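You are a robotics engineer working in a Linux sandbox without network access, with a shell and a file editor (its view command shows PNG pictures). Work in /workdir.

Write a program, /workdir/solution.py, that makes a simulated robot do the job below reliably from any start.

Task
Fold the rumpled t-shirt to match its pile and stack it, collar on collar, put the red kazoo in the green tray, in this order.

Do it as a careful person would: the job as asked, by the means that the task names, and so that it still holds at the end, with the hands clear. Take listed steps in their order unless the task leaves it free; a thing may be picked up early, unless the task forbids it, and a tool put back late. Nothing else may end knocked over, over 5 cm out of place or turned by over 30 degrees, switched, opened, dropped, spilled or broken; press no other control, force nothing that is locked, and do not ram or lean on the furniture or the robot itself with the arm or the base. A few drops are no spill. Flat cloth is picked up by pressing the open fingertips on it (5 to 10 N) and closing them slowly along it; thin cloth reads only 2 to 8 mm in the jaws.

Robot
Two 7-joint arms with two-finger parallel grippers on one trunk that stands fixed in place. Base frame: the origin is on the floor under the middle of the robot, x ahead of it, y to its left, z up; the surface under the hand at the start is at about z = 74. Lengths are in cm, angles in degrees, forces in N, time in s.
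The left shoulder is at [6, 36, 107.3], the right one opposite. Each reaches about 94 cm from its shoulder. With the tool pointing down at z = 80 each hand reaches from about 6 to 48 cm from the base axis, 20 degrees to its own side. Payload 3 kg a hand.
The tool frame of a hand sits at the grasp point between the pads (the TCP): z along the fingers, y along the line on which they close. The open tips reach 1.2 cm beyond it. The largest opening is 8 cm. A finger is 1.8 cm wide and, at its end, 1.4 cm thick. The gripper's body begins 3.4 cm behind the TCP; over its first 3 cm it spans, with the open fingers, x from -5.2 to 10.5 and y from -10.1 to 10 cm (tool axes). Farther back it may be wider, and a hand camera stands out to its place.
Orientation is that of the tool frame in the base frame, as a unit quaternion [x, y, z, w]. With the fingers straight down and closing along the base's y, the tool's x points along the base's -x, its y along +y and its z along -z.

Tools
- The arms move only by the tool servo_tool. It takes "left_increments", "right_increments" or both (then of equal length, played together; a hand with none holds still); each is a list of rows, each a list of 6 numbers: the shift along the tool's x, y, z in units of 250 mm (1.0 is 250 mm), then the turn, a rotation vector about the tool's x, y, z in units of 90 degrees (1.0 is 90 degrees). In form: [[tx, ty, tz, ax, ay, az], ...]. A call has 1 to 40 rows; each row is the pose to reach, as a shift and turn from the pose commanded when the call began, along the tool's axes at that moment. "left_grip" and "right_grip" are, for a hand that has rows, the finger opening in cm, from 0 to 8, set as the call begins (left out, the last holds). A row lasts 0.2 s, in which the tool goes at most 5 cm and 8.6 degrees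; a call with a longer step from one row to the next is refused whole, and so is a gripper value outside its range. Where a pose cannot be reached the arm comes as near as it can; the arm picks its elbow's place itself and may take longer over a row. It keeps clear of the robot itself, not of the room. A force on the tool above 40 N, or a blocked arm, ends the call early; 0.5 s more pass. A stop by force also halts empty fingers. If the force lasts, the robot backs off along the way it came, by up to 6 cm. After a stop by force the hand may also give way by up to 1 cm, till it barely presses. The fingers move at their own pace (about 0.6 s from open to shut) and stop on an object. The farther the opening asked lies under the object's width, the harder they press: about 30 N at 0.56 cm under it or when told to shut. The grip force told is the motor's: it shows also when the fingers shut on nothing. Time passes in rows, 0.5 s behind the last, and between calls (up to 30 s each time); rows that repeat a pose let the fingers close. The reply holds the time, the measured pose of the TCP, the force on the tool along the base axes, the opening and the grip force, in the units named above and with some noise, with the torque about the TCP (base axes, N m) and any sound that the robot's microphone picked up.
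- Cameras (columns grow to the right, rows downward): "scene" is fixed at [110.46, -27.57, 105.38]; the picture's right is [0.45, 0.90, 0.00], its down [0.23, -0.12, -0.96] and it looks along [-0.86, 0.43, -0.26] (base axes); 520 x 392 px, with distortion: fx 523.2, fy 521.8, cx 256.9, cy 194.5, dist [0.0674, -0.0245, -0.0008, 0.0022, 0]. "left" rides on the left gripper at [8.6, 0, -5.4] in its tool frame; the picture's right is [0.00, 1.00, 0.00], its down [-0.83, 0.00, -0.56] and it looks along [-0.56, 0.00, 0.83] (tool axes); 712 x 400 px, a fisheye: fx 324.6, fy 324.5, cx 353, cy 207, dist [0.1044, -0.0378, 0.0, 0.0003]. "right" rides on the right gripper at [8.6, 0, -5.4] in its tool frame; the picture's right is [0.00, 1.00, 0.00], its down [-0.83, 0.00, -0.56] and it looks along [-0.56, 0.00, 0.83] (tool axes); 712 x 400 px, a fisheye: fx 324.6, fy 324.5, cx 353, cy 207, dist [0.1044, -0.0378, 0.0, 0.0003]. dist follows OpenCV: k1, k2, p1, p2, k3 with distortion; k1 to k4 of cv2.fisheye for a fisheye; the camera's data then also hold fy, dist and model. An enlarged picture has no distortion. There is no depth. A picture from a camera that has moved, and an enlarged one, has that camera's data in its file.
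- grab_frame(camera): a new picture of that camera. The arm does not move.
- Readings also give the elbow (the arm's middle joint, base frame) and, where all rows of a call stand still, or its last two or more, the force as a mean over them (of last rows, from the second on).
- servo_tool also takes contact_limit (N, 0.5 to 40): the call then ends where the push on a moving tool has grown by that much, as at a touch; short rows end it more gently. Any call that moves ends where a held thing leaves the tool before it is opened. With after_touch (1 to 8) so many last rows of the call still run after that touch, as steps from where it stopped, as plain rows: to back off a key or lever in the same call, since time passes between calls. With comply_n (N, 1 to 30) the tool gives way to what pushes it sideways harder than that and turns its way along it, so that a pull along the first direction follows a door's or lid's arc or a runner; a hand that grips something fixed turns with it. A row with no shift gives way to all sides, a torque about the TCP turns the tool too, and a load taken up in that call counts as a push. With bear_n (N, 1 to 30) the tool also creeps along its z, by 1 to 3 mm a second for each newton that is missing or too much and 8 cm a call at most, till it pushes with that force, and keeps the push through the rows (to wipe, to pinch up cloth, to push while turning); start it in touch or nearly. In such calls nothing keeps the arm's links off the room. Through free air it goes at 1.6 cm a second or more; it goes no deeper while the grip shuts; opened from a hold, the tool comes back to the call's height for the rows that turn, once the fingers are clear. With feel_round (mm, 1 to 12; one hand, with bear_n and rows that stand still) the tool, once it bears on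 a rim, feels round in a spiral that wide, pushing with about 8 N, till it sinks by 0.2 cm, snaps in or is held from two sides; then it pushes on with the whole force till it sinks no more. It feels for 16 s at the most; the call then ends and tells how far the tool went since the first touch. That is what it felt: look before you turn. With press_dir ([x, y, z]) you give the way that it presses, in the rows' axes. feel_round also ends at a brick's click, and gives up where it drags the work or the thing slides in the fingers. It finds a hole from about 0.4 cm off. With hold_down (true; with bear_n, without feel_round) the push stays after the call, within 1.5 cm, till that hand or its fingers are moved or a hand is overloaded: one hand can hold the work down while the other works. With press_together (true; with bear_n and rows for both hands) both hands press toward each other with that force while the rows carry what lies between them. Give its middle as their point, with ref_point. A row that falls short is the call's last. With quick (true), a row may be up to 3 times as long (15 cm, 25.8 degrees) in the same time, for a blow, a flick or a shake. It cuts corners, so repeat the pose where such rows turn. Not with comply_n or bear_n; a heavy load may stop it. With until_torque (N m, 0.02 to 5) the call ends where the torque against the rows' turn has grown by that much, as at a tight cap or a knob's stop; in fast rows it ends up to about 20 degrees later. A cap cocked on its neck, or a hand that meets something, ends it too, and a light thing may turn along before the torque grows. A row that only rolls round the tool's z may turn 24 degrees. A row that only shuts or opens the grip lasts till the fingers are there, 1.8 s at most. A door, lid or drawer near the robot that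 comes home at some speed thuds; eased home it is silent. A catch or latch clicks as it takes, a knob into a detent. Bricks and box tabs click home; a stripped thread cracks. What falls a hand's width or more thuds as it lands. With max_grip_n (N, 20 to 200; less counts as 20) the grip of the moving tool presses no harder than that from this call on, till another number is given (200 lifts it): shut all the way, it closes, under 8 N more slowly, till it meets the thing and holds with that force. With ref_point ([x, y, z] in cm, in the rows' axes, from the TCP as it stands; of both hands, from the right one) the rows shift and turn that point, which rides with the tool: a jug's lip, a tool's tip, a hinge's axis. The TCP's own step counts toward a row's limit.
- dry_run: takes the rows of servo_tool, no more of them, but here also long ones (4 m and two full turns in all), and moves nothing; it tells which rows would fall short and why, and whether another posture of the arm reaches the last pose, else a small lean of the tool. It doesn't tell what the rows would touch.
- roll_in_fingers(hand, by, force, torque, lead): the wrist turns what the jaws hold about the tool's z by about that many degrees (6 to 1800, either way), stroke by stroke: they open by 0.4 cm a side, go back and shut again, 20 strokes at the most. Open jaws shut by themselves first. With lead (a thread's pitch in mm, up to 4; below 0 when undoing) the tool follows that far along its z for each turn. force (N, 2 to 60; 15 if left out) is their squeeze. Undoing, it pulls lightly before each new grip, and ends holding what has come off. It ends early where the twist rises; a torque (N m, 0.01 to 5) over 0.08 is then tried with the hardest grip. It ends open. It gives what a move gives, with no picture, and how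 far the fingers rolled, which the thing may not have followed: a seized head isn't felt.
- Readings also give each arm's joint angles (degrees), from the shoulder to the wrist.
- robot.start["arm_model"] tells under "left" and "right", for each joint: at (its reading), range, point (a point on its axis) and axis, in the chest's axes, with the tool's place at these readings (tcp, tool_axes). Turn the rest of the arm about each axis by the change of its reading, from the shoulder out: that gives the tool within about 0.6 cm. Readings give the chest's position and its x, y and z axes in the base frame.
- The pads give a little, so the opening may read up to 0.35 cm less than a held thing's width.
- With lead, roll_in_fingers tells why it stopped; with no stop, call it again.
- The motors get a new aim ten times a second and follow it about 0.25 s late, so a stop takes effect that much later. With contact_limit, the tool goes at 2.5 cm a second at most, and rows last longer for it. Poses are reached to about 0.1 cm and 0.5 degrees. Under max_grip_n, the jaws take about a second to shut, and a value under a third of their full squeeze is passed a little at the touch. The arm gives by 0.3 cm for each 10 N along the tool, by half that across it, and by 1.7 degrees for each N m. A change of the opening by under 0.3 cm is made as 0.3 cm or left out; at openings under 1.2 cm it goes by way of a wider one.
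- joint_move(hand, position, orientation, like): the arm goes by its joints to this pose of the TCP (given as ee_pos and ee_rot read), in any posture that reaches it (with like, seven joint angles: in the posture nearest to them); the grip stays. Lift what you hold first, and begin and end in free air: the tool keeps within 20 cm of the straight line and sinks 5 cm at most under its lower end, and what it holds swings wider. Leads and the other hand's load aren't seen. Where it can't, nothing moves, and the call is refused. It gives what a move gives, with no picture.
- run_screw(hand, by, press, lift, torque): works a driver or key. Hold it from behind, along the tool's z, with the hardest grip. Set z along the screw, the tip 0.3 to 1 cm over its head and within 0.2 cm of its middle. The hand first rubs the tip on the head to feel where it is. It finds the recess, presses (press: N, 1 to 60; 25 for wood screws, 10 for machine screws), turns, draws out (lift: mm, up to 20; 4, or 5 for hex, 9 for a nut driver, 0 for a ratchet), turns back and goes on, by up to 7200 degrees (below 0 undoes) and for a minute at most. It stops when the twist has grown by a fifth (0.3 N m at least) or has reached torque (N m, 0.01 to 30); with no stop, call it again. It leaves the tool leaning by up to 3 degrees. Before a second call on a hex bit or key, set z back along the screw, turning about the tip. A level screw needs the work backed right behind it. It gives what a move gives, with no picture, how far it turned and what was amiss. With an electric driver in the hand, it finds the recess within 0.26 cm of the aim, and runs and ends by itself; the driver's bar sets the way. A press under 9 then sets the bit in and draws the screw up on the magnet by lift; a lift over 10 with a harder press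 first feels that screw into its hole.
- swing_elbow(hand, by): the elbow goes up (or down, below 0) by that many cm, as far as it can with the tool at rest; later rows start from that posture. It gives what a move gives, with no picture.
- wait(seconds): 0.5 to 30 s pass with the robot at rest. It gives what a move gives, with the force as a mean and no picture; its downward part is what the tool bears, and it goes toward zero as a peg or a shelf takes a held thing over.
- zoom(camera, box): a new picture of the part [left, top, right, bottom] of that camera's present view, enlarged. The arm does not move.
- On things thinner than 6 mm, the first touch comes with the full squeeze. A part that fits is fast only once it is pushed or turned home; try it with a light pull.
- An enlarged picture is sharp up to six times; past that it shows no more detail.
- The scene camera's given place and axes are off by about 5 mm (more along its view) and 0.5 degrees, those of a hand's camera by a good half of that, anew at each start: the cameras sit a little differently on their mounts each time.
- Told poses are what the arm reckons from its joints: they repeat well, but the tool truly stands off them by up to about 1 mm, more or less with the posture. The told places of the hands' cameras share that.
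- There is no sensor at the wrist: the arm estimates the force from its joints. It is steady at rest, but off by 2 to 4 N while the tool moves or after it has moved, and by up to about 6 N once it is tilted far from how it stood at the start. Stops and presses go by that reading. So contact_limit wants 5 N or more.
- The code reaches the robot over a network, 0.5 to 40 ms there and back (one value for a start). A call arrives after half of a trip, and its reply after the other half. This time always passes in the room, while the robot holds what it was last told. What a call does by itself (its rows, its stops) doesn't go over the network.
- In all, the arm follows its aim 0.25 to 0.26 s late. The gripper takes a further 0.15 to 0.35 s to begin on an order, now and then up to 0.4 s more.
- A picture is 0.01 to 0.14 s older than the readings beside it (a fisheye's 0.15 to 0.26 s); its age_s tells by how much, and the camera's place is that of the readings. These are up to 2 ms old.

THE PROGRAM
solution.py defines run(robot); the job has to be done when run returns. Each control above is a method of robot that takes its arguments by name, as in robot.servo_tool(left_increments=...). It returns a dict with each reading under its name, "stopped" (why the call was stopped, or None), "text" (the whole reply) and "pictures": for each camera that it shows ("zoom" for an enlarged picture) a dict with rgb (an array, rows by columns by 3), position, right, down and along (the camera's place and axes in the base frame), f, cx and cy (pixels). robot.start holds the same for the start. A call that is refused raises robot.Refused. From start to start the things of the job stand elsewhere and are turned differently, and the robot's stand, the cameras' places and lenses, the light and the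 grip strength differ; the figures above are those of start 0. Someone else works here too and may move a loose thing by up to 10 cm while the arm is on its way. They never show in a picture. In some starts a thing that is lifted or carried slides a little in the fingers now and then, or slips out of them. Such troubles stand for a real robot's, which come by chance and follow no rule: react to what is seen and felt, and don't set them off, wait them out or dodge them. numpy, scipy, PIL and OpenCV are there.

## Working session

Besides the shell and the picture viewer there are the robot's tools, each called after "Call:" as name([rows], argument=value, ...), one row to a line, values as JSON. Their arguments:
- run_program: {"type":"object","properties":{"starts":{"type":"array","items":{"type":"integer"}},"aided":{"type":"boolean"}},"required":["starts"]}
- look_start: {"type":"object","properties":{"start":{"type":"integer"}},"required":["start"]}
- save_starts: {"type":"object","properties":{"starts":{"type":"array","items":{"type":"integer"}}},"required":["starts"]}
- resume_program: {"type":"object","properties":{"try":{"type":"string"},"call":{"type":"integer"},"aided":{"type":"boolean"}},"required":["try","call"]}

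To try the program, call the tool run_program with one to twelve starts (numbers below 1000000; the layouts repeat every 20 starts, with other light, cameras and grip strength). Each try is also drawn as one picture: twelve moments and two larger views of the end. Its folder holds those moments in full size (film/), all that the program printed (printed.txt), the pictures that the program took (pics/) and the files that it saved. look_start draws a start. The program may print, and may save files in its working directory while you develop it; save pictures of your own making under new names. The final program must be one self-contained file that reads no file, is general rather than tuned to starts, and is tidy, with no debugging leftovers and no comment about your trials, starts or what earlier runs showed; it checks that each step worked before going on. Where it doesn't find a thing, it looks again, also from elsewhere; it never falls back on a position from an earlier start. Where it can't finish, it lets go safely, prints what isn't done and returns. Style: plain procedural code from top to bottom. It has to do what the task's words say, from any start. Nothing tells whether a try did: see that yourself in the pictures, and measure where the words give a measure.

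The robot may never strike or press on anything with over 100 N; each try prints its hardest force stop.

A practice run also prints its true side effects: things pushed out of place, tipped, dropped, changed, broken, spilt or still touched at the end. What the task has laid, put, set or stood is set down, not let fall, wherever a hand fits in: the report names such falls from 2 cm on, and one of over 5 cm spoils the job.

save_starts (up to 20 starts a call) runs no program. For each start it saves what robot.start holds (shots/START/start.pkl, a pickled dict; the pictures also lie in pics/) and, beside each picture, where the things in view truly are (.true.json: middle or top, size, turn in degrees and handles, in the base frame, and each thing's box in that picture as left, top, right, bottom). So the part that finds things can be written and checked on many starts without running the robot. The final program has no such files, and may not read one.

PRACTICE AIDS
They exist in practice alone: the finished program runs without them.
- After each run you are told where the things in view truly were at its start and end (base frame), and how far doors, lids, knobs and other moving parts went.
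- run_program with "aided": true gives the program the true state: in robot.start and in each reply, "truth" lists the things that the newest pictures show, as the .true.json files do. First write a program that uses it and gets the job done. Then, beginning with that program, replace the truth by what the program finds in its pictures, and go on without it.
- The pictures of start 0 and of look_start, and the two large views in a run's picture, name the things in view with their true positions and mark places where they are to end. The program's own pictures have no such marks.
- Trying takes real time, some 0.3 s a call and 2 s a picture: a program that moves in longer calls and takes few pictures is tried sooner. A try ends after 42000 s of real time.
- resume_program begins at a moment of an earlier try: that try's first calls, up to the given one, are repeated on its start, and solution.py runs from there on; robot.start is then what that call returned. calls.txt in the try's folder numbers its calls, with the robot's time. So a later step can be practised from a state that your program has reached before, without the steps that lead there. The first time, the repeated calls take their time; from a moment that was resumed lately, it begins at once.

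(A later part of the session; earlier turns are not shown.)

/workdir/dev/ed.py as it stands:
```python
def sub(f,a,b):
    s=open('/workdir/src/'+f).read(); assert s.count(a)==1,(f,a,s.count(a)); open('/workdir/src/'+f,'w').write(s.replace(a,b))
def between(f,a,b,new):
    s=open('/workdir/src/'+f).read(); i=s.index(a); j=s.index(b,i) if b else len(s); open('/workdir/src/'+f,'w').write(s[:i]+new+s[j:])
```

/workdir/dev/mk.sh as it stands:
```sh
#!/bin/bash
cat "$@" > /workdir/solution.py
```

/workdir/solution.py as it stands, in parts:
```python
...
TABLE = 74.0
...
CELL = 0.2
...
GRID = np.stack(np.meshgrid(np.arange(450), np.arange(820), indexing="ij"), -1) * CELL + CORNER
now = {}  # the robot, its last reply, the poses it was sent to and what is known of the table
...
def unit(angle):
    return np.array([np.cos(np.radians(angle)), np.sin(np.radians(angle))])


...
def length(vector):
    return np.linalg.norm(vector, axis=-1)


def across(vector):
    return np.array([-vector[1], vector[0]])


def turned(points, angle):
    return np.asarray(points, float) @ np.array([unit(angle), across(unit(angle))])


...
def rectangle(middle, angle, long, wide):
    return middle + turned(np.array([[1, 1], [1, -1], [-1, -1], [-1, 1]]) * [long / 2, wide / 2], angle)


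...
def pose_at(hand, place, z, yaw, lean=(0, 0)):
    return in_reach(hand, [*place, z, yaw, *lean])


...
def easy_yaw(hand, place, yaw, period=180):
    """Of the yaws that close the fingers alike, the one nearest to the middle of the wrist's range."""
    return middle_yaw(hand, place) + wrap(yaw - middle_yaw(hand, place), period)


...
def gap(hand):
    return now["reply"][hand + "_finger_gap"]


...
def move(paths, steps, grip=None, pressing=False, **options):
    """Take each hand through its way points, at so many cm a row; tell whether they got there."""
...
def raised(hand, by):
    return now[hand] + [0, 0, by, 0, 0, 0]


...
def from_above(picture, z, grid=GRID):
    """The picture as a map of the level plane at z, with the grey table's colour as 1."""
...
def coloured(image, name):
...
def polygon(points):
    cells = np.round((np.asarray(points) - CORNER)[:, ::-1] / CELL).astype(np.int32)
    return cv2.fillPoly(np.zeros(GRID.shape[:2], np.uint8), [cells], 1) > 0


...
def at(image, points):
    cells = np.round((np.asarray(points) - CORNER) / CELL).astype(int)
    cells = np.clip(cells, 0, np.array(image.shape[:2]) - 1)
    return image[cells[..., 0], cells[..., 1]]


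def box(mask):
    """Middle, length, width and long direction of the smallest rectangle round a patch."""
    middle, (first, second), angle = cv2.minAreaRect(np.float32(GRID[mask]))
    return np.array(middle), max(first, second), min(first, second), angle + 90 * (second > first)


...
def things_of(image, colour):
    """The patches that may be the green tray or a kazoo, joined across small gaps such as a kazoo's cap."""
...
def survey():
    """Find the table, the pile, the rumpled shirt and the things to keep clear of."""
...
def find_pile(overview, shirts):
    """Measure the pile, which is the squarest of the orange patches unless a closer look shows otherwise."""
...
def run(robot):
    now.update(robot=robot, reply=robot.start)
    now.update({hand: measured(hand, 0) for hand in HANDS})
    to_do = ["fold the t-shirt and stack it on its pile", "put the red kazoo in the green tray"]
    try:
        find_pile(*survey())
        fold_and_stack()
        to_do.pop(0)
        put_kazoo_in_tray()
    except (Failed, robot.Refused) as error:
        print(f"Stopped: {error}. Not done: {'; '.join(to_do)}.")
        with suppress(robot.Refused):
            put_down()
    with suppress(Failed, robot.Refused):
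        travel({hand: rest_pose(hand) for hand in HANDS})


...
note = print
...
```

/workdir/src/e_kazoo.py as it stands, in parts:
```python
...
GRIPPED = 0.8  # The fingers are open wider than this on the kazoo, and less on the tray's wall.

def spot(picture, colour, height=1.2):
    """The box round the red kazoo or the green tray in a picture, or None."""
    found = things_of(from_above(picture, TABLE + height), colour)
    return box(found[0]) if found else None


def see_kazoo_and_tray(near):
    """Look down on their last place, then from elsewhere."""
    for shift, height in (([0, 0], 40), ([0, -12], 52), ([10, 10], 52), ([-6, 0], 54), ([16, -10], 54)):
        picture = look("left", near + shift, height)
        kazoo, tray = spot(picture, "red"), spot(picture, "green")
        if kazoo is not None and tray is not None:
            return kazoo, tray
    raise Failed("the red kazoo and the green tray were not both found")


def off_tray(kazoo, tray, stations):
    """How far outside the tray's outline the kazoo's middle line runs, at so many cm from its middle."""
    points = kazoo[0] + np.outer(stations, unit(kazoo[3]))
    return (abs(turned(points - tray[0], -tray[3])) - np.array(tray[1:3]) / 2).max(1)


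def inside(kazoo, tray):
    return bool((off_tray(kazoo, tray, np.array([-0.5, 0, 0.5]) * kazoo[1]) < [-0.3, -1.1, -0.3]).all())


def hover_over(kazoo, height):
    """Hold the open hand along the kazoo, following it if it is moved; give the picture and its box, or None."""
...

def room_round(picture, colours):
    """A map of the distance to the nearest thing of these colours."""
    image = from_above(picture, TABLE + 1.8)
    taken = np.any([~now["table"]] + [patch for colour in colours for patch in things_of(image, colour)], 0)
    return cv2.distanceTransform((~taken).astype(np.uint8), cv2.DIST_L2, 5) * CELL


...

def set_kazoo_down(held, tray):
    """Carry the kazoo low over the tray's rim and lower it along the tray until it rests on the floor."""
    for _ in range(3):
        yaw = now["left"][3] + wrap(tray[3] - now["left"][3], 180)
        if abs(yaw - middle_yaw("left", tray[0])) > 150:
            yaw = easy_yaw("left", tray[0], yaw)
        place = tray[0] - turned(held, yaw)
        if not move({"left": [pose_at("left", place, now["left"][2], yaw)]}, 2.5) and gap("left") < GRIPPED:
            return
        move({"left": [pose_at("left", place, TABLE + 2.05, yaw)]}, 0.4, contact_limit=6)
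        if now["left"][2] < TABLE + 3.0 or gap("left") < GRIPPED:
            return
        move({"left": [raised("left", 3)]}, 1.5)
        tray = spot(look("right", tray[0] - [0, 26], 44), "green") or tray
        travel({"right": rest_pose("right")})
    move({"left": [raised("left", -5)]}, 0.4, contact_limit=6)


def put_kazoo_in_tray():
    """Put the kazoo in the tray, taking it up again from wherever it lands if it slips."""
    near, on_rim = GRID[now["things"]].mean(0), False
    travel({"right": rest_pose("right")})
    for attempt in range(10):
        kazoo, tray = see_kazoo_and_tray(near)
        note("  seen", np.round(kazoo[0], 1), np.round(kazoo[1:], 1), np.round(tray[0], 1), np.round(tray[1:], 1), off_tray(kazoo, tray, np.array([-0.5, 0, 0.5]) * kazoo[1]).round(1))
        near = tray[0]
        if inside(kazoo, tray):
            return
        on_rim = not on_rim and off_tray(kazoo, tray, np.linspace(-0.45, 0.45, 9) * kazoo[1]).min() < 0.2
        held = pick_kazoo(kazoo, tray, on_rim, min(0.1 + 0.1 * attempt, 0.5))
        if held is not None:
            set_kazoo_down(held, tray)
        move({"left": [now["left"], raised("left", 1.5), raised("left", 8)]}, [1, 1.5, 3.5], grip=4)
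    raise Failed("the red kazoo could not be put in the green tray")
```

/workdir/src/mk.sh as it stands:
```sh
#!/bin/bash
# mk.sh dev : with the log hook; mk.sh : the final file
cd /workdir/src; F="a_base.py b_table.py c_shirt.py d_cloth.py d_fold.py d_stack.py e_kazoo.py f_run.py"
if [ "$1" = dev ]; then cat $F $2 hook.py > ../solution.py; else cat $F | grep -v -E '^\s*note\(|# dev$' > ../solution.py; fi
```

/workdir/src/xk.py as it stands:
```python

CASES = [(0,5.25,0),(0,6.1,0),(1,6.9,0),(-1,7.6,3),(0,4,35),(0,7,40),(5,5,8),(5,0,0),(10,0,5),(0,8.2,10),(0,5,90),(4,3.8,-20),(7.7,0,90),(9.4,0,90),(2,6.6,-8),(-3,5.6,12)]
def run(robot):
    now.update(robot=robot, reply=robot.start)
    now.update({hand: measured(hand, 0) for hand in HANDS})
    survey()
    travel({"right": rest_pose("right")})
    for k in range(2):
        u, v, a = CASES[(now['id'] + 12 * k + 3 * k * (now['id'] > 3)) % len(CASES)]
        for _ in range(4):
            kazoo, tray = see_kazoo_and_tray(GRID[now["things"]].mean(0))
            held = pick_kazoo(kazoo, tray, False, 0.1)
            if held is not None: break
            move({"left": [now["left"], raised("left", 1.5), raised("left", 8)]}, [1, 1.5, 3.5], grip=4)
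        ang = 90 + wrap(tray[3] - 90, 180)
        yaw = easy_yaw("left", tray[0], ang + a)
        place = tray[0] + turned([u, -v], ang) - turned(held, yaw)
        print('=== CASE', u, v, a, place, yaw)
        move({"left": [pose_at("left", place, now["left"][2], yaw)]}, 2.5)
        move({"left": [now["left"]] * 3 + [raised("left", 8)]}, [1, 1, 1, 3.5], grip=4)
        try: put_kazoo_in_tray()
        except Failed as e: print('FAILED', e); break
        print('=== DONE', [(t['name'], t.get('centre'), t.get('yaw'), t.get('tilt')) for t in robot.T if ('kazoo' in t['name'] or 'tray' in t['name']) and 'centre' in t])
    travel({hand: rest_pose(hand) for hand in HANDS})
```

```bash
cd /workdir; grep -c MOVED runs/01[57]_start*/log.txt | grep -v ':0'; grep -h MOVED runs/01[57]_start*/log.txt; cat > /tmp/e4.py <<'E'
exec(open('/workdir/dev/ed.py').read())
between('e_kazoo.py','def spot(','def see_kazoo_and_tray','''def spot(picture, colour, height=1.2):
    """The box round the red kazoo or the green tray in a picture, or None; the pile and what is far off don't count."""
    for patch in things_of(from_above(picture, TABLE + height), colour):
        middle = GRID[patch].mean(0)
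        if at(now["off pile"], middle) > 2 and length(middle - picture["position"][:2]) < 45:
            return box(patch)
    return None


''')
sub('e_kazoo.py','[-0.3, -1.1, -0.3]','[-1.1, -1.5, -1.1]')
between('e_kazoo.py','def room_round','def set_kazoo_down','''def room_round(picture):
    """A map of the distance to the tray, the other kazoo or the table's edge."""
    image = from_above(picture, TABLE + 1.8)
    taken = np.any([~now["table"]] + things_of(image, "green") + things_of(image, "blue"), 0)
    return cv2.distanceTransform((~taken).astype(np.uint8), cv2.DIST_L2, 5) * CELL


def grip_place(room, kazoo, least):
    """The shift from the kazoo's middle at which the open fingers come down freest; None if they have no room."""
    fingers = np.array(list(product((-0.9, 0, 0.9), (-3.4, -2.7, -2, 2, 2.7, 3.4))))
    shifts = np.array(list(product(np.arange(-3, 3.1, 0.5), (-0.5, 0, 0.5))))
    free = np.array([at(room, kazoo[0] + turned(fingers + shift, kazoo[3])).min() for shift in shifts])
    best = np.argmax(np.minimum(free, 0.7) - 0.05 * length(shifts))
    return shifts[best] if free[best] > least else None


def rim_place(kazoo, tray):
    """The shift from the kazoo's middle to the nearest place at which it rests on the tray's rim."""
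    stations = np.arange(-4.25, 4.3, 0.25)
    misses = np.maximum(abs(off_tray(kazoo, tray, stations) + 0.6) - 0.5, 0)
    return np.array([stations[np.argmin(misses + 0.1 * abs(stations))], 0])


def slide_clear(picture, kazoo, tray):
    """Slide the kazoo under the shut fingertips: to the tray's middle if it is over it, else away from its neighbours."""
    along, room = unit(kazoo[3]), room_round(picture)
    shift = max((side * 3 * across(along) for side in (1, -1)), key=lambda shift: at(room, kazoo[0] + shift))
    if off_tray(kazoo, tray, [0]) < -1.2:
        shift = 0.7 * (tray[0] - kazoo[0])
    body = GRID[coloured(from_above(picture, TABLE + 2), "red") & polygon(rectangle(kazoo[0], kazoo[3], 12, 3))]
    place = kazoo[0] + 1.9 * along * np.sign(((body - kazoo[0]) @ along).sum())  # on the side without the cap
    above = pose_at("left", place, TABLE + 6, easy_yaw("left", place, kazoo[3] + 90))
    move({"left": [above + [0, 0, 3, 0, 0, 0], above]}, 3, grip=0)
    move({"left": [raised("left", -4.2)]}, 0.2, contact_limit=5)
    move({"left": [now["left"]] * 3 + [now["left"] + [*shift, 0, 0, 0, 0]]}, 0.5, bear_n=5)
    move({"left": [raised("left", 4)]}, 2)


def pick_kazoo(kazoo, tray, on_rim, least):
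    """Take the kazoo across its body, from the table or from the rim; give its middle in the hand's axes, or None."""
    seen = hover_over(kazoo, 3.4 if on_rim else 1.2)
    if seen is None:
        return None
    picture, kazoo = seen
    shift = rim_place(kazoo, tray) if on_rim else grip_place(room_round(picture), kazoo, least)
    note("  kazoo", kazoo, on_rim, shift)
    if shift is None:
        slide_clear(picture, kazoo, tray)
        return None
    low = pose_at("left", kazoo[0] + turned(shift, kazoo[3]), TABLE + (3.95 if on_rim else 1.65), kazoo[3])
    if move({"left": [low + [0, 0, 4.5, 0, 0, 0]]}, 3):
        move({"left": [low]}, 0.4, contact_limit=8)
    if now["left"][2] > low[2] + 0.7:
        return None
    move({"left": [now["left"]] * 2}, 1, grip=0, max_grip_n=25)
    if gap("left") > GRIPPED and move({"left": [raised("left", 4.3)]}, 1.4) and gap("left") > GRIPPED:
        return np.array([-shift[0], 0])
    return None


''')
sub('e_kazoo.py','.min() < 0.2','.min() < -0.2')
s=open('/workdir/src/xk.py').read()
s=s.replace("    survey()\n","    find_pile(*survey())\n").replace("            held = pick_kazoo(kazoo, tray, False, 0.1)","            held = pick_kazoo(kazoo, tray, False, -1 if k else 0.1)").replace("range(2)","range(3)")
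s=s.replace("CASES[(now['id'] + 12 * k + 3 * k * (now['id'] > 3)) % len(CASES)]","CASES[(now['id'] + 7 * k) % len(CASES)]")
s=s.replace("(-3,5.6,12)]","(-3,5.6,12),(3,3.5,-20),(3,0,0),(0,6.5,-4)]").replace("        ang = 90 +","        if held is None: break\n        ang = 90 +")
open('/workdir/src/xk.py','w').write(s)
E
python3 /tmp/e4.py; src/mk.sh dev xk.py; python3 -c "import ast;ast.parse(open('/workdir/solution.py').read())"
cat > dev/kl.sh <<'E'
#!/bin/bash
for d in runs/$1_start*; do echo "#### $d"; awk '/Traceback|Error/{print} /=== CASE/{on=1} /=== DONE/{on=0; print substr($0,1,105)} on{ if ($0 ~ /^\[/) { if ($0 ~ /STOP/ && ($0 !~ /slide_clear/ || $0 ~ /passed/)) {match($0,/ l\[[^]]*\]/); printf "   STOP %s %s %s\n", substr($6,1,12), substr($0,RSTART,RLENGTH), ($0 ~ /passed/ ? "40N" : "")} } else if ($0 ~ /true/) {t=$0} else if ($0 ~ /seen/) {match(t,/red k[^)]*/); n=split($0,a,/\[/); print "  seen [" a[n], " T:", substr(t,RSTART+7,RLENGTH-7)} else if ($0 ~ /kazoo \(/) { n=split($0,a,/\) /); print "     ->", a[n]} else if ($0 !~ /grip place/) print substr($0,1,24)}' $d/log.txt; done
E
chmod +x dev/kl.sh
```

```text
runs/015_start6/log.txt:1
runs/015_start7/log.txt:1
  MOVED red [53.90496183 25.45      ]
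  MOVED green [38.44191146 18.80769549]
```

Call:
run_program(starts=[0,1,2,3,4,5,9,10,11,14], aided=true)

```text
start 0: the program ran to its end; ended at 72 s after 47 calls; force stops 0; side effects: red kazoo was let fall 2 cm into its place; picture: runs/019_start0/film.png
truly, at the start (base frame, cm): orange t-shirt middle [54.5, -11.5, 76.8], its own corners (two of the hem, then the upper outer ends) [[56.6, -5.3, 74.2], [47.7, -7.8, 74.2], [44.9, -10.6, 74.1], [62.9, -7.5, 74.1]], the middle of its top edge [51.8, -21.4, 74.2], 20% lying open; red kazoo middle [51.7, 24.0, 75.3], turned 79.0 degrees; green tray top [36.9, 21.5, 74.5], turned -88.0 degrees; blue kazoo middle [57.5, 24.2, 75.3], turned -96.0 degrees; green tray middle [36.9, 21.5, 75.2], turned -88.0 degrees; folded orange t-shirt middle [51.6, -49.2, 77.9], turned -99.0 degrees
truly, at the end (base frame, cm): orange t-shirt middle [54.5, -11.5, 76.8], its own corners (two of the hem, then the upper outer ends) [[56.6, -5.3, 74.2], [47.7, -7.8, 74.2], [44.9, -10.6, 74.1], [62.9, -7.5, 74.1]], the middle of its top edge [51.8, -21.4, 74.2], 20% lying open; red kazoo middle [40.0, 21.9, 75.6], turned 88.0 degrees; green tray top [37.1, 21.4, 74.5], turned -88.0 degrees; folded orange t-shirt middle [51.6, -49.2, 77.9], turned -99.0 degrees; folded orange t-shirt middle [52.1, -49.9, 75.8], turned -102.0 degrees; green tray middle [37.1, 21.4, 75.2], turned -88.0 degrees; shirt board middle [52.2, -49.7, 74.4], turned -100.0 degrees; blue kazoo middle [57.5, 24.2, 75.3], turned -96.0 degrees

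start 1: the program ran to its end; ended at 253 s after 150 calls; force stops 2, the hardest at 40 N; side effects: none; picture: runs/019_start1/film.png
truly, at the start (base frame, cm): orange t-shirt middle [52.5, -18.2, 76.7], its own corners (two of the hem, then the upper outer ends) [[51.8, -19.0, 74.1], [57.2, -16.9, 74.1], [61.0, -15.5, 74.2], [43.8, -21.3, 74.1]], the middle of its top edge [62.8, -20.9, 74.3], 24% lying open; red kazoo middle [51.0, 24.7, 75.3], turned -112.0 degrees; green tray top [37.0, 21.3, 74.5], turned -69.0 degrees; blue kazoo middle [59.9, 18.5, 75.3], turned -98.0 degrees; green tray middle [37.0, 21.3, 75.2], turned -69.0 degrees
truly, at the end (base frame, cm): orange t-shirt middle [52.5, -18.2, 76.7], its own corners (two of the hem, then the upper outer ends) [[51.8, -19.0, 74.1], [57.2, -16.9, 74.1], [61.0, -15.5, 74.2], [43.8, -21.3, 74.1]], the middle of its top edge [62.8, -20.9, 74.3], 24% lying open; red kazoo middle [36.3, 21.3, 75.6], turned -68.0 degrees; green tray top [36.5, 20.8, 74.5], turned -69.0 degrees; folded orange t-shirt middle [45.9, -57.4, 77.9], turned -116.0 degrees; green tray middle [36.5, 20.8, 75.2], turned -69.0 degrees; folded orange t-shirt middle [46.2, -58.2, 75.8], turned -118.0 degrees; shirt board middle [46.4, -58.0, 74.4], turned -117.0 degrees; blue kazoo middle [59.9, 18.5, 75.3], turned -98.0 degrees

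start 2: the program ran to its end; ended at 163 s after 104 calls; force stops 0; side effects: kid tray was pushed out of place; picture: runs/019_start2/film.png
truly, at the start (base frame, cm): orange t-shirt middle [64.8, -31.0, 76.7], its own corners (two of the hem, then the upper outer ends) [[64.9, -30.0, 74.1], [61.8, -34.9, 74.1], [59.5, -38.2, 74.2], [70.0, -23.4, 74.1]], the middle of its top edge [54.9, -34.9, 74.3], 24% lying open; red kazoo middle [59.6, 5.9, 75.3], turned 67.0 degrees; green tray top [45.9, 5.9, 74.5], turned -84.0 degrees; blue kazoo middle [68.5, 4.3, 75.3], turned -120.0 degrees; green tray middle [45.9, 5.9, 75.2], turned -84.0 degrees; folded orange t-shirt middle [56.7, -72.4, 77.9], turned -105.0 degrees; folded orange t-shirt middle [57.2, -73.1, 75.8], turned -107.0 degrees; shirt board middle [57.3, -72.9, 74.4], turned -106.0 degrees
truly, at the end (base frame, cm): orange t-shirt middle [64.8, -31.0, 76.7], its own corners (two of the hem, then the upper outer ends) [[64.9, -30.0, 74.1], [61.8, -34.9, 74.1], [59.5, -38.2, 74.2], [70.0, -23.4, 74.1]], the middle of its top edge [54.9, -34.9, 74.3], 24% lying open; red kazoo middle [42.5, 6.1, 75.8], turned 93.0 degrees; green tray top [40.4, 6.1, 74.5], turned -85.0 degrees

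start 3: the program ran to its end; ended at 151 s after 89 calls; force stops 0; side effects: none; picture: runs/019_start3/film.png
truly, at the start (base frame, cm): orange t-shirt middle [60.0, -7.9, 76.8], its own corners (two of the hem, then the upper outer ends) [[66.3, -9.8, 74.2], [63.5, -1.1, 74.2], [60.5, 1.7, 74.1], [64.3, -16.2, 74.1]], the middle of its top edge [50.1, -5.7, 74.2], 20% lying open; red kazoo middle [57.5, 30.3, 75.3], turned -99.0 degrees; green tray top [43.8, 30.3, 74.5], turned -85.0 degrees; green tray middle [43.8, 30.3, 75.2], turned -85.0 degrees; blue kazoo middle [64.6, 28.7, 75.3], turned -100.0 degrees; folded orange t-shirt middle [56.6, -37.3, 77.9], turned -86.0 degrees; folded orange t-shirt middle [57.2, -37.8, 75.8], turned -89.0 degrees; shirt board middle [57.3, -37.6, 74.4], turned -88.0 degrees
truly, at the end (base frame, cm): orange t-shirt middle [60.0, -7.9, 76.8], its own corners (two of the hem, then the upper outer ends) [[66.3, -9.8, 74.2], [63.5, -1.1, 74.2], [60.5, 1.7, 74.1], [64.3, -16.2, 74.1]], the middle of its top edge [50.1, -5.7, 74.2], 20% lying open; red kazoo middle [44.4, 30.3, 75.8], turned -85.0 degrees; green tray top [44.3, 30.9, 74.5], turned -86.0 degrees; green tray middle [44.3, 30.9, 75.2], turned -86.0 degrees; folded orange t-shirt middle [56.6, -37.3, 77.9], turned -86.0 degrees; folded orange t-shirt middle [57.2, -37.8, 75.8], turned -89.0 degrees; shirt board middle [57.3, -37.6, 74.4], turned -88.0 degrees; blue kazoo middle [64.6, 28.7, 75.3], turned -100.0 degrees

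start 4: the program ran to its end; ended at 242 s after 152 calls; force stops 0; side effects: none; picture: runs/019_start4/film.png
truly, at the start (base frame, cm): orange t-shirt middle [55.0, -11.1, 76.7], its own corners (two of the hem, then the upper outer ends) [[55.2, -10.1, 74.1], [51.5, -14.6, 74.1], [48.9, -17.7, 74.2], [60.9, -4.1, 74.1]], the middle of its top edge [44.6, -13.9, 74.3], 24% lying open; red kazoo middle [48.5, 29.0, 75.3], turned 107.0 degrees; green tray top [35.1, 20.1, 74.5], turned -92.0 degrees; blue kazoo middle [56.3, 23.6, 75.3], turned -109.0 degrees; green tray middle [35.1, 20.1, 75.2], turned -92.0 degrees; folded orange t-shirt middle [49.3, -48.8, 77.9], turned -56.0 degrees; folded orange t-shirt middle [50.1, -48.9, 75.8], turned -59.0 degrees; shirt board middle [50.0, -48.7, 74.4], turned -58.0 degrees
truly, at the end (base frame, cm): orange t-shirt middle [55.0, -11.1, 76.7], its own corners (two of the hem, then the upper outer ends) [[55.2, -10.1, 74.1], [51.5, -14.6, 74.1], [48.9, -17.7, 74.2], [60.9, -4.1, 74.1]], the middle of its top edge [44.6, -13.9, 74.3], 24% lying open; red kazoo middle [44.6, 19.4, 75.1], turned 68.0 degrees; green tray top [35.2, 19.6, 74.5], turned -93.0 degrees; folded orange t-shirt middle [49.3, -48.8, 77.9], turned -56.0 degrees; folded orange t-shirt middle [50.1, -48.9, 75.8], turned -59.0 degrees; shirt board middle [50.0, -48.7, 74.4], turned -58.0 degrees; green tray middle [35.2, 19.6, 75.2], turned -93.0 degrees; blue kazoo middle [56.3, 23.6, 75.3], turned -109.0 degrees

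start 5: the program ran to its end; ended at 133 s after 78 calls; force stops 0; side effects: none; picture: runs/019_start5/film.png
truly, at the start (base frame, cm): orange t-shirt middle [53.0, -13.9, 76.7], its own corners (two of the hem, then the upper outer ends) [[52.9, -15.0, 74.1], [56.4, -10.3, 74.1], [58.9, -7.2, 74.2], [47.4, -21.1, 74.1]], the middle of its top edge [63.3, -10.8, 74.3], 24% lying open; red kazoo middle [49.8, 19.9, 75.3], turned 109.0 degrees; green tray top [36.5, 20.1, 74.5], turned -97.0 degrees; blue kazoo middle [59.7, 25.3, 75.3], turned -92.0 degrees; green tray middle [36.5, 20.1, 75.2], turned -97.0 degrees; folded orange t-shirt middle [49.0, -52.7, 77.9], turned -58.0 degrees; folded orange t-shirt middle [49.8, -52.9, 75.8], turned -60.0 degrees; shirt board middle [49.8, -52.7, 74.4], turned -59.0 degrees
truly, at the end (base frame, cm): orange t-shirt middle [53.0, -13.9, 76.7], its own corners (two of the hem, then the upper outer ends) [[52.9, -15.0, 74.1], [56.4, -10.3, 74.1], [58.9, -7.2, 74.2], [47.4, -21.1, 74.1]], the middle of its top edge [63.3, -10.8, 74.3], 24% lying open; red kazoo middle [36.8, 20.8, 75.8], turned 82.0 degrees; green tray top [36.5, 20.1, 74.5], turned -98.0 degrees; folded orange t-shirt middle [49.0, -52.7, 77.9], turned -58.0 degrees; folded orange t-shirt middle [49.8, -52.9, 75.8], turned -60.0 degrees; shirt board middle [49.8, -52.7, 74.4], turned -59.0 degrees; green tray middle [36.5, 20.1, 75.2], turned -98.0 degrees; blue kazoo middle [59.7, 25.3, 75.3], turned -92.0 degrees

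start 9: the program ran to its end; ended at 125 s after 76 calls; force stops 1, the hardest at 40 N; side effects: none; picture: runs/019_start9/film.png
truly, at the start (base frame, cm): orange t-shirt middle [50.2, -6.3, 76.7], its own corners (two of the hem, then the upper outer ends) [[50.5, -5.3, 74.1], [46.2, -9.2, 74.1], [43.2, -11.9, 74.2], [57.1, -0.2, 74.1]], the middle of its top edge [39.5, -7.5, 74.3], 24% lying open; red kazoo middle [44.9, 26.8, 75.3], turned -70.0 degrees; green tray top [32.0, 22.8, 74.5], turned -71.0 degrees; blue kazoo middle [54.5, 28.2, 75.3], turned -83.0 degrees; folded orange t-shirt middle [42.3, -36.2, 77.9], turned -72.0 degrees; folded orange t-shirt middle [43.0, -36.5, 75.8], turned -74.0 degrees; shirt board middle [43.0, -36.3, 74.4], turned -73.0 degrees; yellow mailer left inner wall middle [66.5, 43.6, 64.3], turned to 0.0 degrees (shut 90.0, open 0.0); green tray middle [32.0, 22.8, 75.2], turned -71.0 degrees
truly, at the end (base frame, cm): orange t-shirt middle [50.2, -6.3, 76.7], its own corners (two of the hem, then the upper outer ends) [[50.5, -5.3, 74.1], [46.2, -9.2, 74.1], [43.2, -11.9, 74.2], [57.1, -0.2, 74.1]], the middle of its top edge [39.5, -7.5, 74.3], 24% lying open; red kazoo middle [35.4, 22.6, 75.8], turned -59.0 degrees; green tray top [33.5, 22.7, 74.5], turned -70.0 degrees; folded orange t-shirt middle [42.3, -36.2, 77.9], turned -72.0 degrees; folded orange t-shirt middle [43.0, -36.5, 75.8], turned -74.0 degrees; shirt board middle [43.0, -36.3, 74.4], turned -73.0 degrees; green tray middle [33.5, 22.7, 75.2], turned -70.0 degrees; blue kazoo middle [54.5, 28.2, 75.3], turned -83.0 degrees
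truly, parts that move: yellow mailer left inner wall turns from 90 (shut) to 0 (open) degrees: 0 at the start, 0 to 0 on the way, 0 at the end

start 10: the program ran to its end; ended at 139 s after 85 calls; force stops 0; side effects: none; picture: runs/019_start10/film.png
truly, at the start (base frame, cm): orange t-shirt middle [60.2, -11.3, 76.7], its own corners (two of the hem, then the upper outer ends) [[60.6, -10.3, 74.1], [56.2, -14.2, 74.1], [53.1, -16.8, 74.2], [67.2, -5.3, 74.1]], the middle of its top edge [49.5, -12.4, 74.3], 24% lying open; red kazoo middle [54.1, 23.5, 75.3], turned -86.0 degrees; green tray top [41.0, 20.8, 74.5], turned -83.0 degrees; green tray middle [41.0, 20.8, 75.2], turned -83.0 degrees; blue kazoo middle [63.7, 22.7, 75.3], turned -93.0 degrees; folded orange t-shirt middle [51.9, -49.5, 77.9], turned -70.0 degrees; folded orange t-shirt middle [52.7, -49.8, 75.8], turned -72.0 degrees; shirt board middle [52.7, -49.6, 74.4], turned -71.0 degrees
truly, at the end (base frame, cm): orange t-shirt middle [60.2, -11.3, 76.7], its own corners (two of the hem, then the upper outer ends) [[60.6, -10.3, 74.1], [56.2, -14.2, 74.1], [53.1, -16.8, 74.2], [67.2, -5.3, 74.1]], the middle of its top edge [49.5, -12.4, 74.3], 24% lying open; red kazoo middle [40.2, 20.5, 75.6], turned -83.0 degrees; green tray top [40.3, 20.5, 74.5], turned -83.0 degrees; folded orange t-shirt middle [51.9, -49.5, 77.9], turned -70.0 degrees; folded orange t-shirt middle [52.7, -49.8, 75.8], turned -72.0 degrees; green tray middle [40.3, 20.5, 75.2], turned -83.0 degrees; shirt board middle [52.7, -49.6, 74.4], turned -71.0 degrees; blue kazoo middle [63.7, 22.7, 75.3], turned -93.0 degrees

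start 11: the program ran to its end; ended at 120 s after 78 calls; force stops 0; side effects: none; picture: runs/019_start11/film.png
truly, at the start (base frame, cm): orange t-shirt middle [52.9, -12.5, 76.8], its own corners (two of the hem, then the upper outer ends) [[46.4, -13.1, 74.2], [52.2, -20.2, 74.2], [56.0, -21.6, 74.1], [45.9, -6.4, 74.1]], the middle of its top edge [63.0, -10.9, 74.2], 20% lying open; red kazoo middle [50.8, 21.0, 75.3], turned -99.0 degrees; green tray top [39.6, 22.6, 74.5], turned -76.0 degrees; blue kazoo middle [56.6, 24.6, 75.3], turned -95.0 degrees; green tray middle [39.6, 22.6, 75.2], turned -76.0 degrees; folded orange t-shirt middle [46.4, -47.8, 77.9], turned -55.0 degrees; folded orange t-shirt middle [47.2, -47.9, 75.8], turned -57.0 degrees; shirt board middle [47.1, -47.7, 74.4], turned -56.0 degrees
truly, at the end (base frame, cm): orange t-shirt middle [52.9, -12.5, 76.8], its own corners (two of the hem, then the upper outer ends) [[46.4, -13.1, 74.2], [52.2, -20.2, 74.2], [56.0, -21.6, 74.1], [45.9, -6.4, 74.1]], the middle of its top edge [63.0, -10.9, 74.2], 20% lying open; red kazoo middle [39.0, 22.5, 75.6], turned -75.0 degrees; green tray top [39.3, 22.6, 74.5], turned -76.0 degrees; folded orange t-shirt middle [46.4, -47.8, 77.9], turned -55.0 degrees; folded orange t-shirt middle [47.2, -47.9, 75.8], turned -57.0 degrees; shirt board middle [47.1, -47.7, 74.4], turned -56.0 degrees; green tray middle [39.3, 22.6, 75.2], turned -76.0 degrees; blue kazoo middle [56.6, 24.6, 75.3], turned -95.0 degrees

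start 14: the program ran to its end; ended at 162 s after 96 calls; force stops 0; side effects: none; picture: runs/019_start14/film.png
truly, at the start (base frame, cm): orange t-shirt middle [53.1, -6.9, 76.8], its own corners (two of the hem, then the upper outer ends) [[47.1, -4.2, 74.2], [48.7, -13.3, 74.2], [51.3, -16.4, 74.1], [49.9, 1.8, 74.1]], the middle of its top edge [62.6, -10.5, 74.2], 20% lying open; red kazoo middle [48.7, 33.0, 75.3], turned -45.0 degrees; green tray top [36.2, 29.8, 74.5], turned -85.0 degrees; blue kazoo middle [59.2, 30.7, 75.3], turned -96.0 degrees; green tray middle [36.2, 29.8, 75.2], turned -85.0 degrees; folded orange t-shirt middle [46.9, -37.7, 77.9], turned -83.0 degrees; folded orange t-shirt middle [47.6, -38.2, 75.8], turned -86.0 degrees; shirt board middle [47.6, -38.0, 74.4], turned -84.0 degrees
truly, at the end (base frame, cm): orange t-shirt middle [53.1, -6.9, 76.8], its own corners (two of the hem, then the upper outer ends) [[47.1, -4.2, 74.2], [48.7, -13.3, 74.2], [51.3, -16.4, 74.1], [49.9, 1.8, 74.1]], the middle of its top edge [62.6, -10.5, 74.2], 20% lying open; red kazoo middle [36.7, 30.0, 75.8], turned -86.0 degrees; green tray top [36.8, 29.9, 74.5], turned -85.0 degrees; folded orange t-shirt middle [46.9, -37.7, 77.9], turned -83.0 degrees; folded orange t-shirt middle [47.6, -38.2, 75.8], turned -86.0 degrees; green tray middle [36.8, 29.9, 75.2], turned -85.0 degrees; shirt board middle [47.6, -38.0, 74.4], turned -84.0 degrees; blue kazoo middle [59.2, 30.7, 75.3], turned -96.0 degrees
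```

```bash
cd /workdir; dev/kl.sh 019
```

```text
#### runs/019_start0
=== CASE 0 5.25 0 [41.64
  seen [-2.4 -2.2 -2. ]  T:  [39.9, 21.9, 75.6], 88.0, 88
=== DONE [('red kazoo', [39.9, 21.9, 75.6], 88.0, 88), ('green tray', [36.9, 21.5, 75.2], -88.0, 0), ('bl
#### runs/019_start1
=== CASE 0 6.1 0 [42.639
  seen [1.9 2.2 2.5]  T:  [44.4, 24.2, 75.3], -74.0, 0
     -> False None
   STOP slide_clear<  l[46.1,26.3,76.8] 40N
  seen [2.  2.7 3.4]  T:  [45.3, 23.7, 75.3], -74.0, 0
     -> False None
  seen [5.  5.5 6. ]  T:  [47.9, 24.5, 75.3], -74.0, 0
     -> False [0. 0.]
   STOP set_kazoo_do  l[37.1,21.6,75.9] 
  seen [-3.3 -5.8 -2.4]  T:  [37.0, 21.8, 75.8], -68.0, 0
=== DONE [('red kazoo', [37.0, 21.8, 75.8], -68.0, 0), ('green tray', [37.0, 21.3, 75.2], -69.0, 0), ('bl
=== CASE 10 0 5 [33.3813
  seen [-2.   2.9  7.9]  T:  [33.1, 31.8, 76.9], -86.0, 17
     -> True [2.25 0.  ]
   STOP pick_kazoo<p  l[33.4,29.3,78.1] 
   STOP pick_kazoo<p  l[33.4,29.2,82.4] 
  seen [-0.   5.4 10.8]  T:  [29.1, 33.1, 75.1], -92.0, 88
     -> False None
  seen [ 0.2  5.6 11. ]  T:  [28.9, 33.1, 75.1], -89.0, 88
     -> False None
  seen [-0.   5.6 11.2]  T:  [28.8, 33.0, 75.1], -85.0, 88
     -> False None
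   STOP slide_clear<  l[29.4,34.9,77.8] 40N
  seen [ 0.   5.6 11.2]  T:  [28.9, 33.0, 75.1], -85.0, 88
     -> False None
  seen [ 0.1  5.3 10.6]  T:  [30.8, 33.2, 75.3], -87.0, 0
     -> False [0.  0.5]
   STOP pick_kazoo<p  l[31.7,33.1,75.9] 
   STOP set_kazoo_do  l[36.5,21.0,76.2] 
  seen [-3.4 -5.8 -2.3]  T:  [36.4, 21.3, 75.8], -67.0, 0
=== DONE [('red kazoo', [36.4, 21.3, 75.8], -67.0, 0), ('green tray', [36.5, 20.8, 75.2], -69.0, 0), ('bl
=== CASE -3 5.6 12 [42.7
  seen [5.6 4.9 4.2]  T:  [46.9, 24.4, 75.1], -61.0, 88
     -> False [0. 0.]
   STOP set_kazoo_do  l[36.5,21.0,76.1] 
  seen [-3.3 -5.6 -2.2]  T:  [36.3, 21.3, 75.6], -68.0, 88
=== DONE [('red kazoo', [36.3, 21.3, 75.6], -68.0, 88), ('green tray', [36.5, 20.8, 75.2], -69.0, 0), ('b
#### runs/019_start10
=== CASE 0 5 90 [48.8416
  seen [ 3.  -2.6 -3.6]  T:  [43.9, 21.0, 77.3], -1.0, 15
     -> True [1.5 0. ]
   STOP set_kazoo_do  l[42.2,19.5,82.2] 
  seen [-1.4 -4.5 -4. ]  T:  [42.3, 20.8, 75.8], -49.0, 0
=== DONE [('red kazoo', [42.3, 20.8, 75.8], -49.0, 0), ('green tray', [41.0, 20.8, 75.2], -83.0, 0), ('bl
=== CASE 3 0 0 [40.59522
  seen [-5.1 -5.7 -0.4]  T:  [40.7, 22.8, 76.8], -82.0, 11
     -> True [-4.25  0.  ]
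   STOP set_kazoo_do  l[40.4,24.7,76.1] 
  seen [-2.7 -5.8 -3.7]  T:  [41.1, 19.8, 75.8], -82.0, 0
=== DONE [('red kazoo', [41.1, 19.8, 75.8], -82.0, 0), ('green tray', [41.0, 20.6, 75.2], -83.0, 0), ('bl
=== CASE 0 7 40 [47.9358
  seen [6.5 4.8 3.1]  T:  [51.0, 22.8, 75.1], -66.0, 88
     -> False [0. 0.]
   STOP set_kazoo_do  l[40.3,20.3,76.2] 
  seen [-2.8 -5.3 -2.8]  T:  [40.2, 20.5, 75.6], -83.0, 88
=== DONE [('red kazoo', [40.2, 20.5, 75.6], -83.0, 88), ('green tray', [40.3, 20.5, 75.2], -83.0, 0), ('b
#### runs/019_start11
=== CASE 4 3.8 -20 [42.1
  seen [-2.6  2.5  7.6]  T:  [41.3, 34.2, 77.0], -94.0, 18
     -> True [2.75 0.  ]
   STOP set_kazoo_do  l[40.0,19.8,76.2] 
  seen [-3.7 -5.8 -2.9]  T:  [39.4, 22.6, 75.8], -79.0, 0
=== DONE [('red kazoo', [39.4, 22.6, 75.8], -79.0, 0), ('green tray', [39.6, 22.7, 75.2], -76.0, 0), ('bl
=== CASE 0 6.5 -4 [45.64
  seen [5.7 5.  4.3]  T:  [49.5, 25.1, 75.1], -68.0, 88
     -> False [0. 0.]
  seen [-2.8 -5.8 -2.7]  T:  [39.3, 22.7, 75.6], -76.0, 88
=== DONE [('red kazoo', [39.3, 22.7, 75.6], -76.0, 88), ('green tray', [39.6, 22.7, 75.2], -76.0, 0), ('b
=== CASE 5 5 8 [43.02996
  seen [6.3 4.6 3. ]  T:  [47.7, 30.0, 75.1], -58.0, 88
     -> False [0. 0.]
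  seen [-2.6 -5.8 -2.8]  T:  [39.0, 22.5, 75.6], -75.0, 88
=== DONE [('red kazoo', [39.0, 22.5, 75.6], -75.0, 88), ('green tray', [39.3, 22.6, 75.2], -76.0, 0), ('b
#### runs/019_start14
=== CASE 2 6.6 -8 [42.45
  seen [2.2 2.7 3.2]  T:  [44.9, 32.9, 75.1], -93.0, 88
     -> False None
  seen [4.7 5.2 5.7]  T:  [47.5, 32.9, 75.1], -93.0, 88
     -> False [0. 0.]
   STOP set_kazoo_do  l[36.2,29.8,76.0] 
  seen [-2.9 -5.4 -2.5]  T:  [36.2, 30.1, 75.6], -85.0, 88
=== DONE [('red kazoo', [36.2, 30.1, 75.6], -85.0, 88), ('green tray', [36.2, 29.8, 75.2], -85.0, 0), ('b
=== CASE 1 6.9 0 [42.903
  seen [1.3 1.3 1.3]  T:  [43.7, 31.8, 75.3], -84.0, 180
     -> False None
  seen [4.2 4.2 4.2]  T:  [46.6, 32.0, 75.3], -84.0, 180
     -> False [0.  0.5]
   STOP set_kazoo_do  l[36.9,29.8,76.0] 
  seen [-3.3 -5.8 -2.1]  T:  [36.8, 30.4, 75.8], -82.0, 180
=== DONE [('red kazoo', [36.8, 30.4, 75.8], -82.0, 180), ('green tray', [36.8, 29.9, 75.2], -85.0, 0), ('
=== CASE 0 8.2 10 [44.90
  seen [10.7  9.4  8.1]  T:  [51.9, 31.7, 75.3], -71.0, 0
     -> False [0. 0.]
   STOP set_kazoo_do  l[36.7,29.8,76.1] 
  seen [-3.1 -5.8 -2.8]  T:  [36.7, 30.0, 75.8], -86.0, 0
=== DONE [('red kazoo', [36.7, 30.0, 75.8], -86.0, 0), ('green tray', [36.8, 29.9, 75.2], -85.0, 0), ('bl
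#### runs/019_start2
=== CASE 1 6.9 0 [52.571
  seen [1.4 1.8 2.1]  T:  [53.1, 8.4, 75.3], 94.0, 0
     -> False None
  seen [8.9 7.9 6.9]  T:  [60.0, 2.8, 75.3], 105.0, 0
     -> False [0. 0.]
   STOP set_kazoo_do  l[46.0,5.8,77.8] 
   STOP set_kazoo_do  l[41.9,2.5,78.9] 
   STOP set_kazoo_do  l[42.1,1.1,79.1] 
   STOP set_kazoo_do  l[42.0,1.0,79.1] 
  seen [ 2.8 -3.1 -3.5]  T:  [42.1, 1.4, 77.2], 89.0, 14
     -> True [2.25 0.  ]
   STOP set_kazoo_do  l[41.8,3.8,76.2] 
  seen [-2.8 -4.  -3. ]  T:  [42.4, 6.4, 75.8], 93.0, 0
=== DONE [('red kazoo', [42.4, 6.4, 75.8], 93.0, 0), ('green tray', [40.3, 6.3, 75.2], -85.0, 0), ('blue 
#### runs/019_start3
=== CASE -1 7.6 3 [51.39
  seen [1.1 1.2 1.2]  T:  [50.8, 29.8, 75.3], -85.0, 0
     -> False None
  seen [3.4 3.9 4.3]  T:  [53.6, 29.8, 75.3], -85.0, 0
     -> False [0.  0.5]
  seen [-2.8 -5.9 -3.1]  T:  [43.8, 30.2, 75.8], -86.0, 0
=== DONE [('red kazoo', [43.8, 30.2, 75.8], -86.0, 0), ('green tray', [43.8, 30.3, 75.2], -85.0, 0), ('bl
=== CASE 0 5 90 [48.6213
  seen [-4.2 -2.   3.8]  T:  [47.3, 29.8, 77.4], 3.0, 17
     -> True [0.75 0.  ]
   STOP set_kazoo_do  l[43.8,29.3,76.1] 
  seen [-2.9 -5.7 -3. ]  T:  [43.6, 31.0, 75.8], -86.0, 0
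=== DONE [('red kazoo', [43.6, 31.0, 75.8], -86.0, 0), ('green tray', [43.8, 31.0, 75.2], -85.0, 0), ('bl
=== CASE 3 0 0 [43.45167
  seen [-4.6 -4.8 -0.2]  T:  [43.1, 32.9, 76.8], -89.0, 10
     -> True [-4.25  0.  ]
   STOP set_kazoo_do  l[44.0,35.2,76.2] 
  seen [-2.2 -5.8 -3.6]  T:  [44.4, 30.3, 75.8], -85.0, 0
=== DONE [('red kazoo', [44.4, 30.3, 75.8], -85.0, 0), ('green tray', [44.3, 30.9, 75.2], -86.0, 0), ('bl
#### runs/019_start4
=== CASE 0 4 35 [39.    
  seen [-2.8 -5.4 -2.9]  T:  [35.1, 20.2, 75.6], 72.0, 88
=== DONE [('red kazoo', [35.1, 20.2, 75.6], 72.0, 88), ('green tray', [35.1, 20.1, 75.2], -92.0, 0), ('bl
=== CASE 4 3.8 -20 [38.8
  seen [-4.7 -4.1  1.6]  T:  [35.3, 24.2, 76.0], 99.0, 167
     -> True [-2.25  0.  ]
   STOP set_kazoo_do  l[35.2,21.9,77.4] 
   STOP set_kazoo_do  l[35.4,20.9,77.4] 
   STOP set_kazoo_do  l[35.4,19.7,77.3] 
   STOP set_kazoo_do  l[35.3,19.7,77.3] 
  seen [ 0.8 -5.  -5.7]  T:  [35.3, 16.6, 76.1], 92.0, 172
     -> False None
  seen [-1.2 -5.8 -4.2]  T:  [35.4, 18.1, 75.8], 90.0, 180
=== DONE [('red kazoo', [35.4, 18.1, 75.8], 90.0, 180), ('green tray', [35.3, 19.5, 75.2], -92.0, 0), ('b
=== CASE 0 6.5 -4 [41.70
  seen [1.2 3.5 5.8]  T:  [44.0, 20.0, 75.1], 62.0, 88
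     -> False [-2.5  0.5]
   STOP pick_kazoo<p  l[45.7,21.7,77.3] 
  seen [1.4 3.6 5.8]  T:  [44.0, 19.8, 75.1], 65.0, 88
     -> False [-2.5  0.5]
   STOP pick_kazoo<p  l[45.6,21.5,77.4] 
  seen [1.6 3.6 5.5]  T:  [44.1, 19.7, 75.1], 66.0, 88
     -> False [-2.5  0.5]
   STOP pick_kazoo<p  l[45.7,21.4,77.4] 
  seen [1.8 3.7 5.6]  T:  [44.2, 19.6, 75.1], 67.0, 88
     -> False [-2.5  0.5]
   STOP pick_kazoo<p  l[45.8,21.3,77.4] 
  seen [1.8 3.8 5.7]  T:  [44.2, 19.5, 75.1], 68.0, 88
     -> False [-2.   0.5]
   STOP pick_kazoo<p  l[45.6,20.8,77.6] 
  seen [1.9 3.8 5.7]  T:  [44.2, 19.5, 75.1], 68.0, 88
     -> False [-2.   0.5]
   STOP pick_kazoo<p  l[45.6,20.8,77.6] 
  seen [2.  3.8 5.6]  T:  [44.3, 19.5, 75.1], 68.0, 88
     -> False [-2.   0.5]
   STOP pick_kazoo<p  l[45.7,20.8,77.6] 
  seen [2.1 3.9 5.7]  T:  [44.4, 19.5, 75.1], 68.0, 88
     -> False [-2.   0.5]
   STOP pick_kazoo<p  l[45.7,20.8,77.5] 
  seen [1.9 3.9 5.9]  T:  [44.4, 19.4, 75.1], 68.0, 88
     -> False [-1.   0.5]
   STOP pick_kazoo<p  l[45.4,19.8,77.6] 
  seen [2.  4.  5.9]  T:  [44.5, 19.4, 75.1], 69.0, 88
     -> False [-1.5  0.5]
   STOP pick_kazoo<p  l[45.6,20.3,77.5] 
FAILED the red kazoo cou
#### runs/019_start5
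=== CASE 0 7 40 [43.7828
  seen [3.9 3.2 2.5]  T:  [46.0, 22.1, 75.3], 86.0, 0
     -> False [2.5 0.5]
   STOP set_kazoo_do  l[36.6,17.9,76.2] 
  seen [-3.7 -5.9 -2.5]  T:  [36.8, 20.7, 75.8], 86.0, 0
=== DONE [('red kazoo', [36.8, 20.7, 75.8], 86.0, 0), ('green tray', [36.5, 20.1, 75.2], -97.0, 0), ('blu
=== CASE 7.7 0 90 [37.83
  seen [0.7 4.5 8.3]  T:  [36.4, 33.2, 75.3], -149.0, 0
     -> False [0. 0.]
  seen [-3.7 -5.6 -2.1]  T:  [36.5, 20.9, 75.8], 82.0, 0
=== DONE [('red kazoo', [36.5, 20.9, 75.8], 82.0, 0), ('green tray', [36.2, 20.1, 75.2], -98.0, 0), ('blu
=== CASE 0 5.25 0 [41.79
  seen [-0.2 -0.4 -0.6]  T:  [41.8, 20.4, 77.8], 81.0, 0
     -> True [0. 0.]
  seen [-3.6 -5.7 -2.2]  T:  [36.8, 20.8, 75.8], 82.0, 0
=== DONE [('red kazoo', [36.8, 20.8, 75.8], 82.0, 0), ('green tray', [36.5, 20.1, 75.2], -98.0, 0), ('blu
#### runs/019_start9
=== CASE 0 8.2 10 [39.40
  seen [2.2 1.9 1.6]  T:  [39.3, 25.4, 75.3], -68.0, 0
     -> False None
  seen [4.5 4.2 4. ]  T:  [41.6, 26.3, 75.3], -68.0, 0
     -> False [0. 0.]
   STOP set_kazoo_do  l[31.8,23.2,76.1] 
  seen [-3.3 -5.7 -2.5]  T:  [31.8, 23.1, 75.8], -70.0, 0
=== DONE [('red kazoo', [31.8, 23.1, 75.8], -70.0, 0), ('green tray', [32.0, 22.8, 75.2], -71.0, 0), ('bl
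=== CASE 3 3.5 -20 [34.0
  seen [-3.9 -2.5  0.5]  T:  [34.2, 26.6, 76.9], -82.0, 11
     -> True [-4.25  0.  ]
   STOP set_kazoo_do  l[30.2,27.2,76.2] 40N
  seen [-3.4 -4.9 -2.8]  T:  [32.5, 22.4, 75.8], -73.0, 0
=== DONE [('red kazoo', [32.5, 22.4, 75.8], -73.0, 0), ('green tray', [33.3, 22.7, 75.2], -70.0, 0), ('bl
=== CASE 0 4 35 [36.8708
  seen [-2.5 -4.2 -3.6]  T:  [35.4, 22.6, 75.8], -59.0, 0
=== DONE [('red kazoo', [35.4, 22.6, 75.8], -59.0, 0), ('green tray', [33.5, 22.7, 75.2], -70.0, 0), ('bl
```

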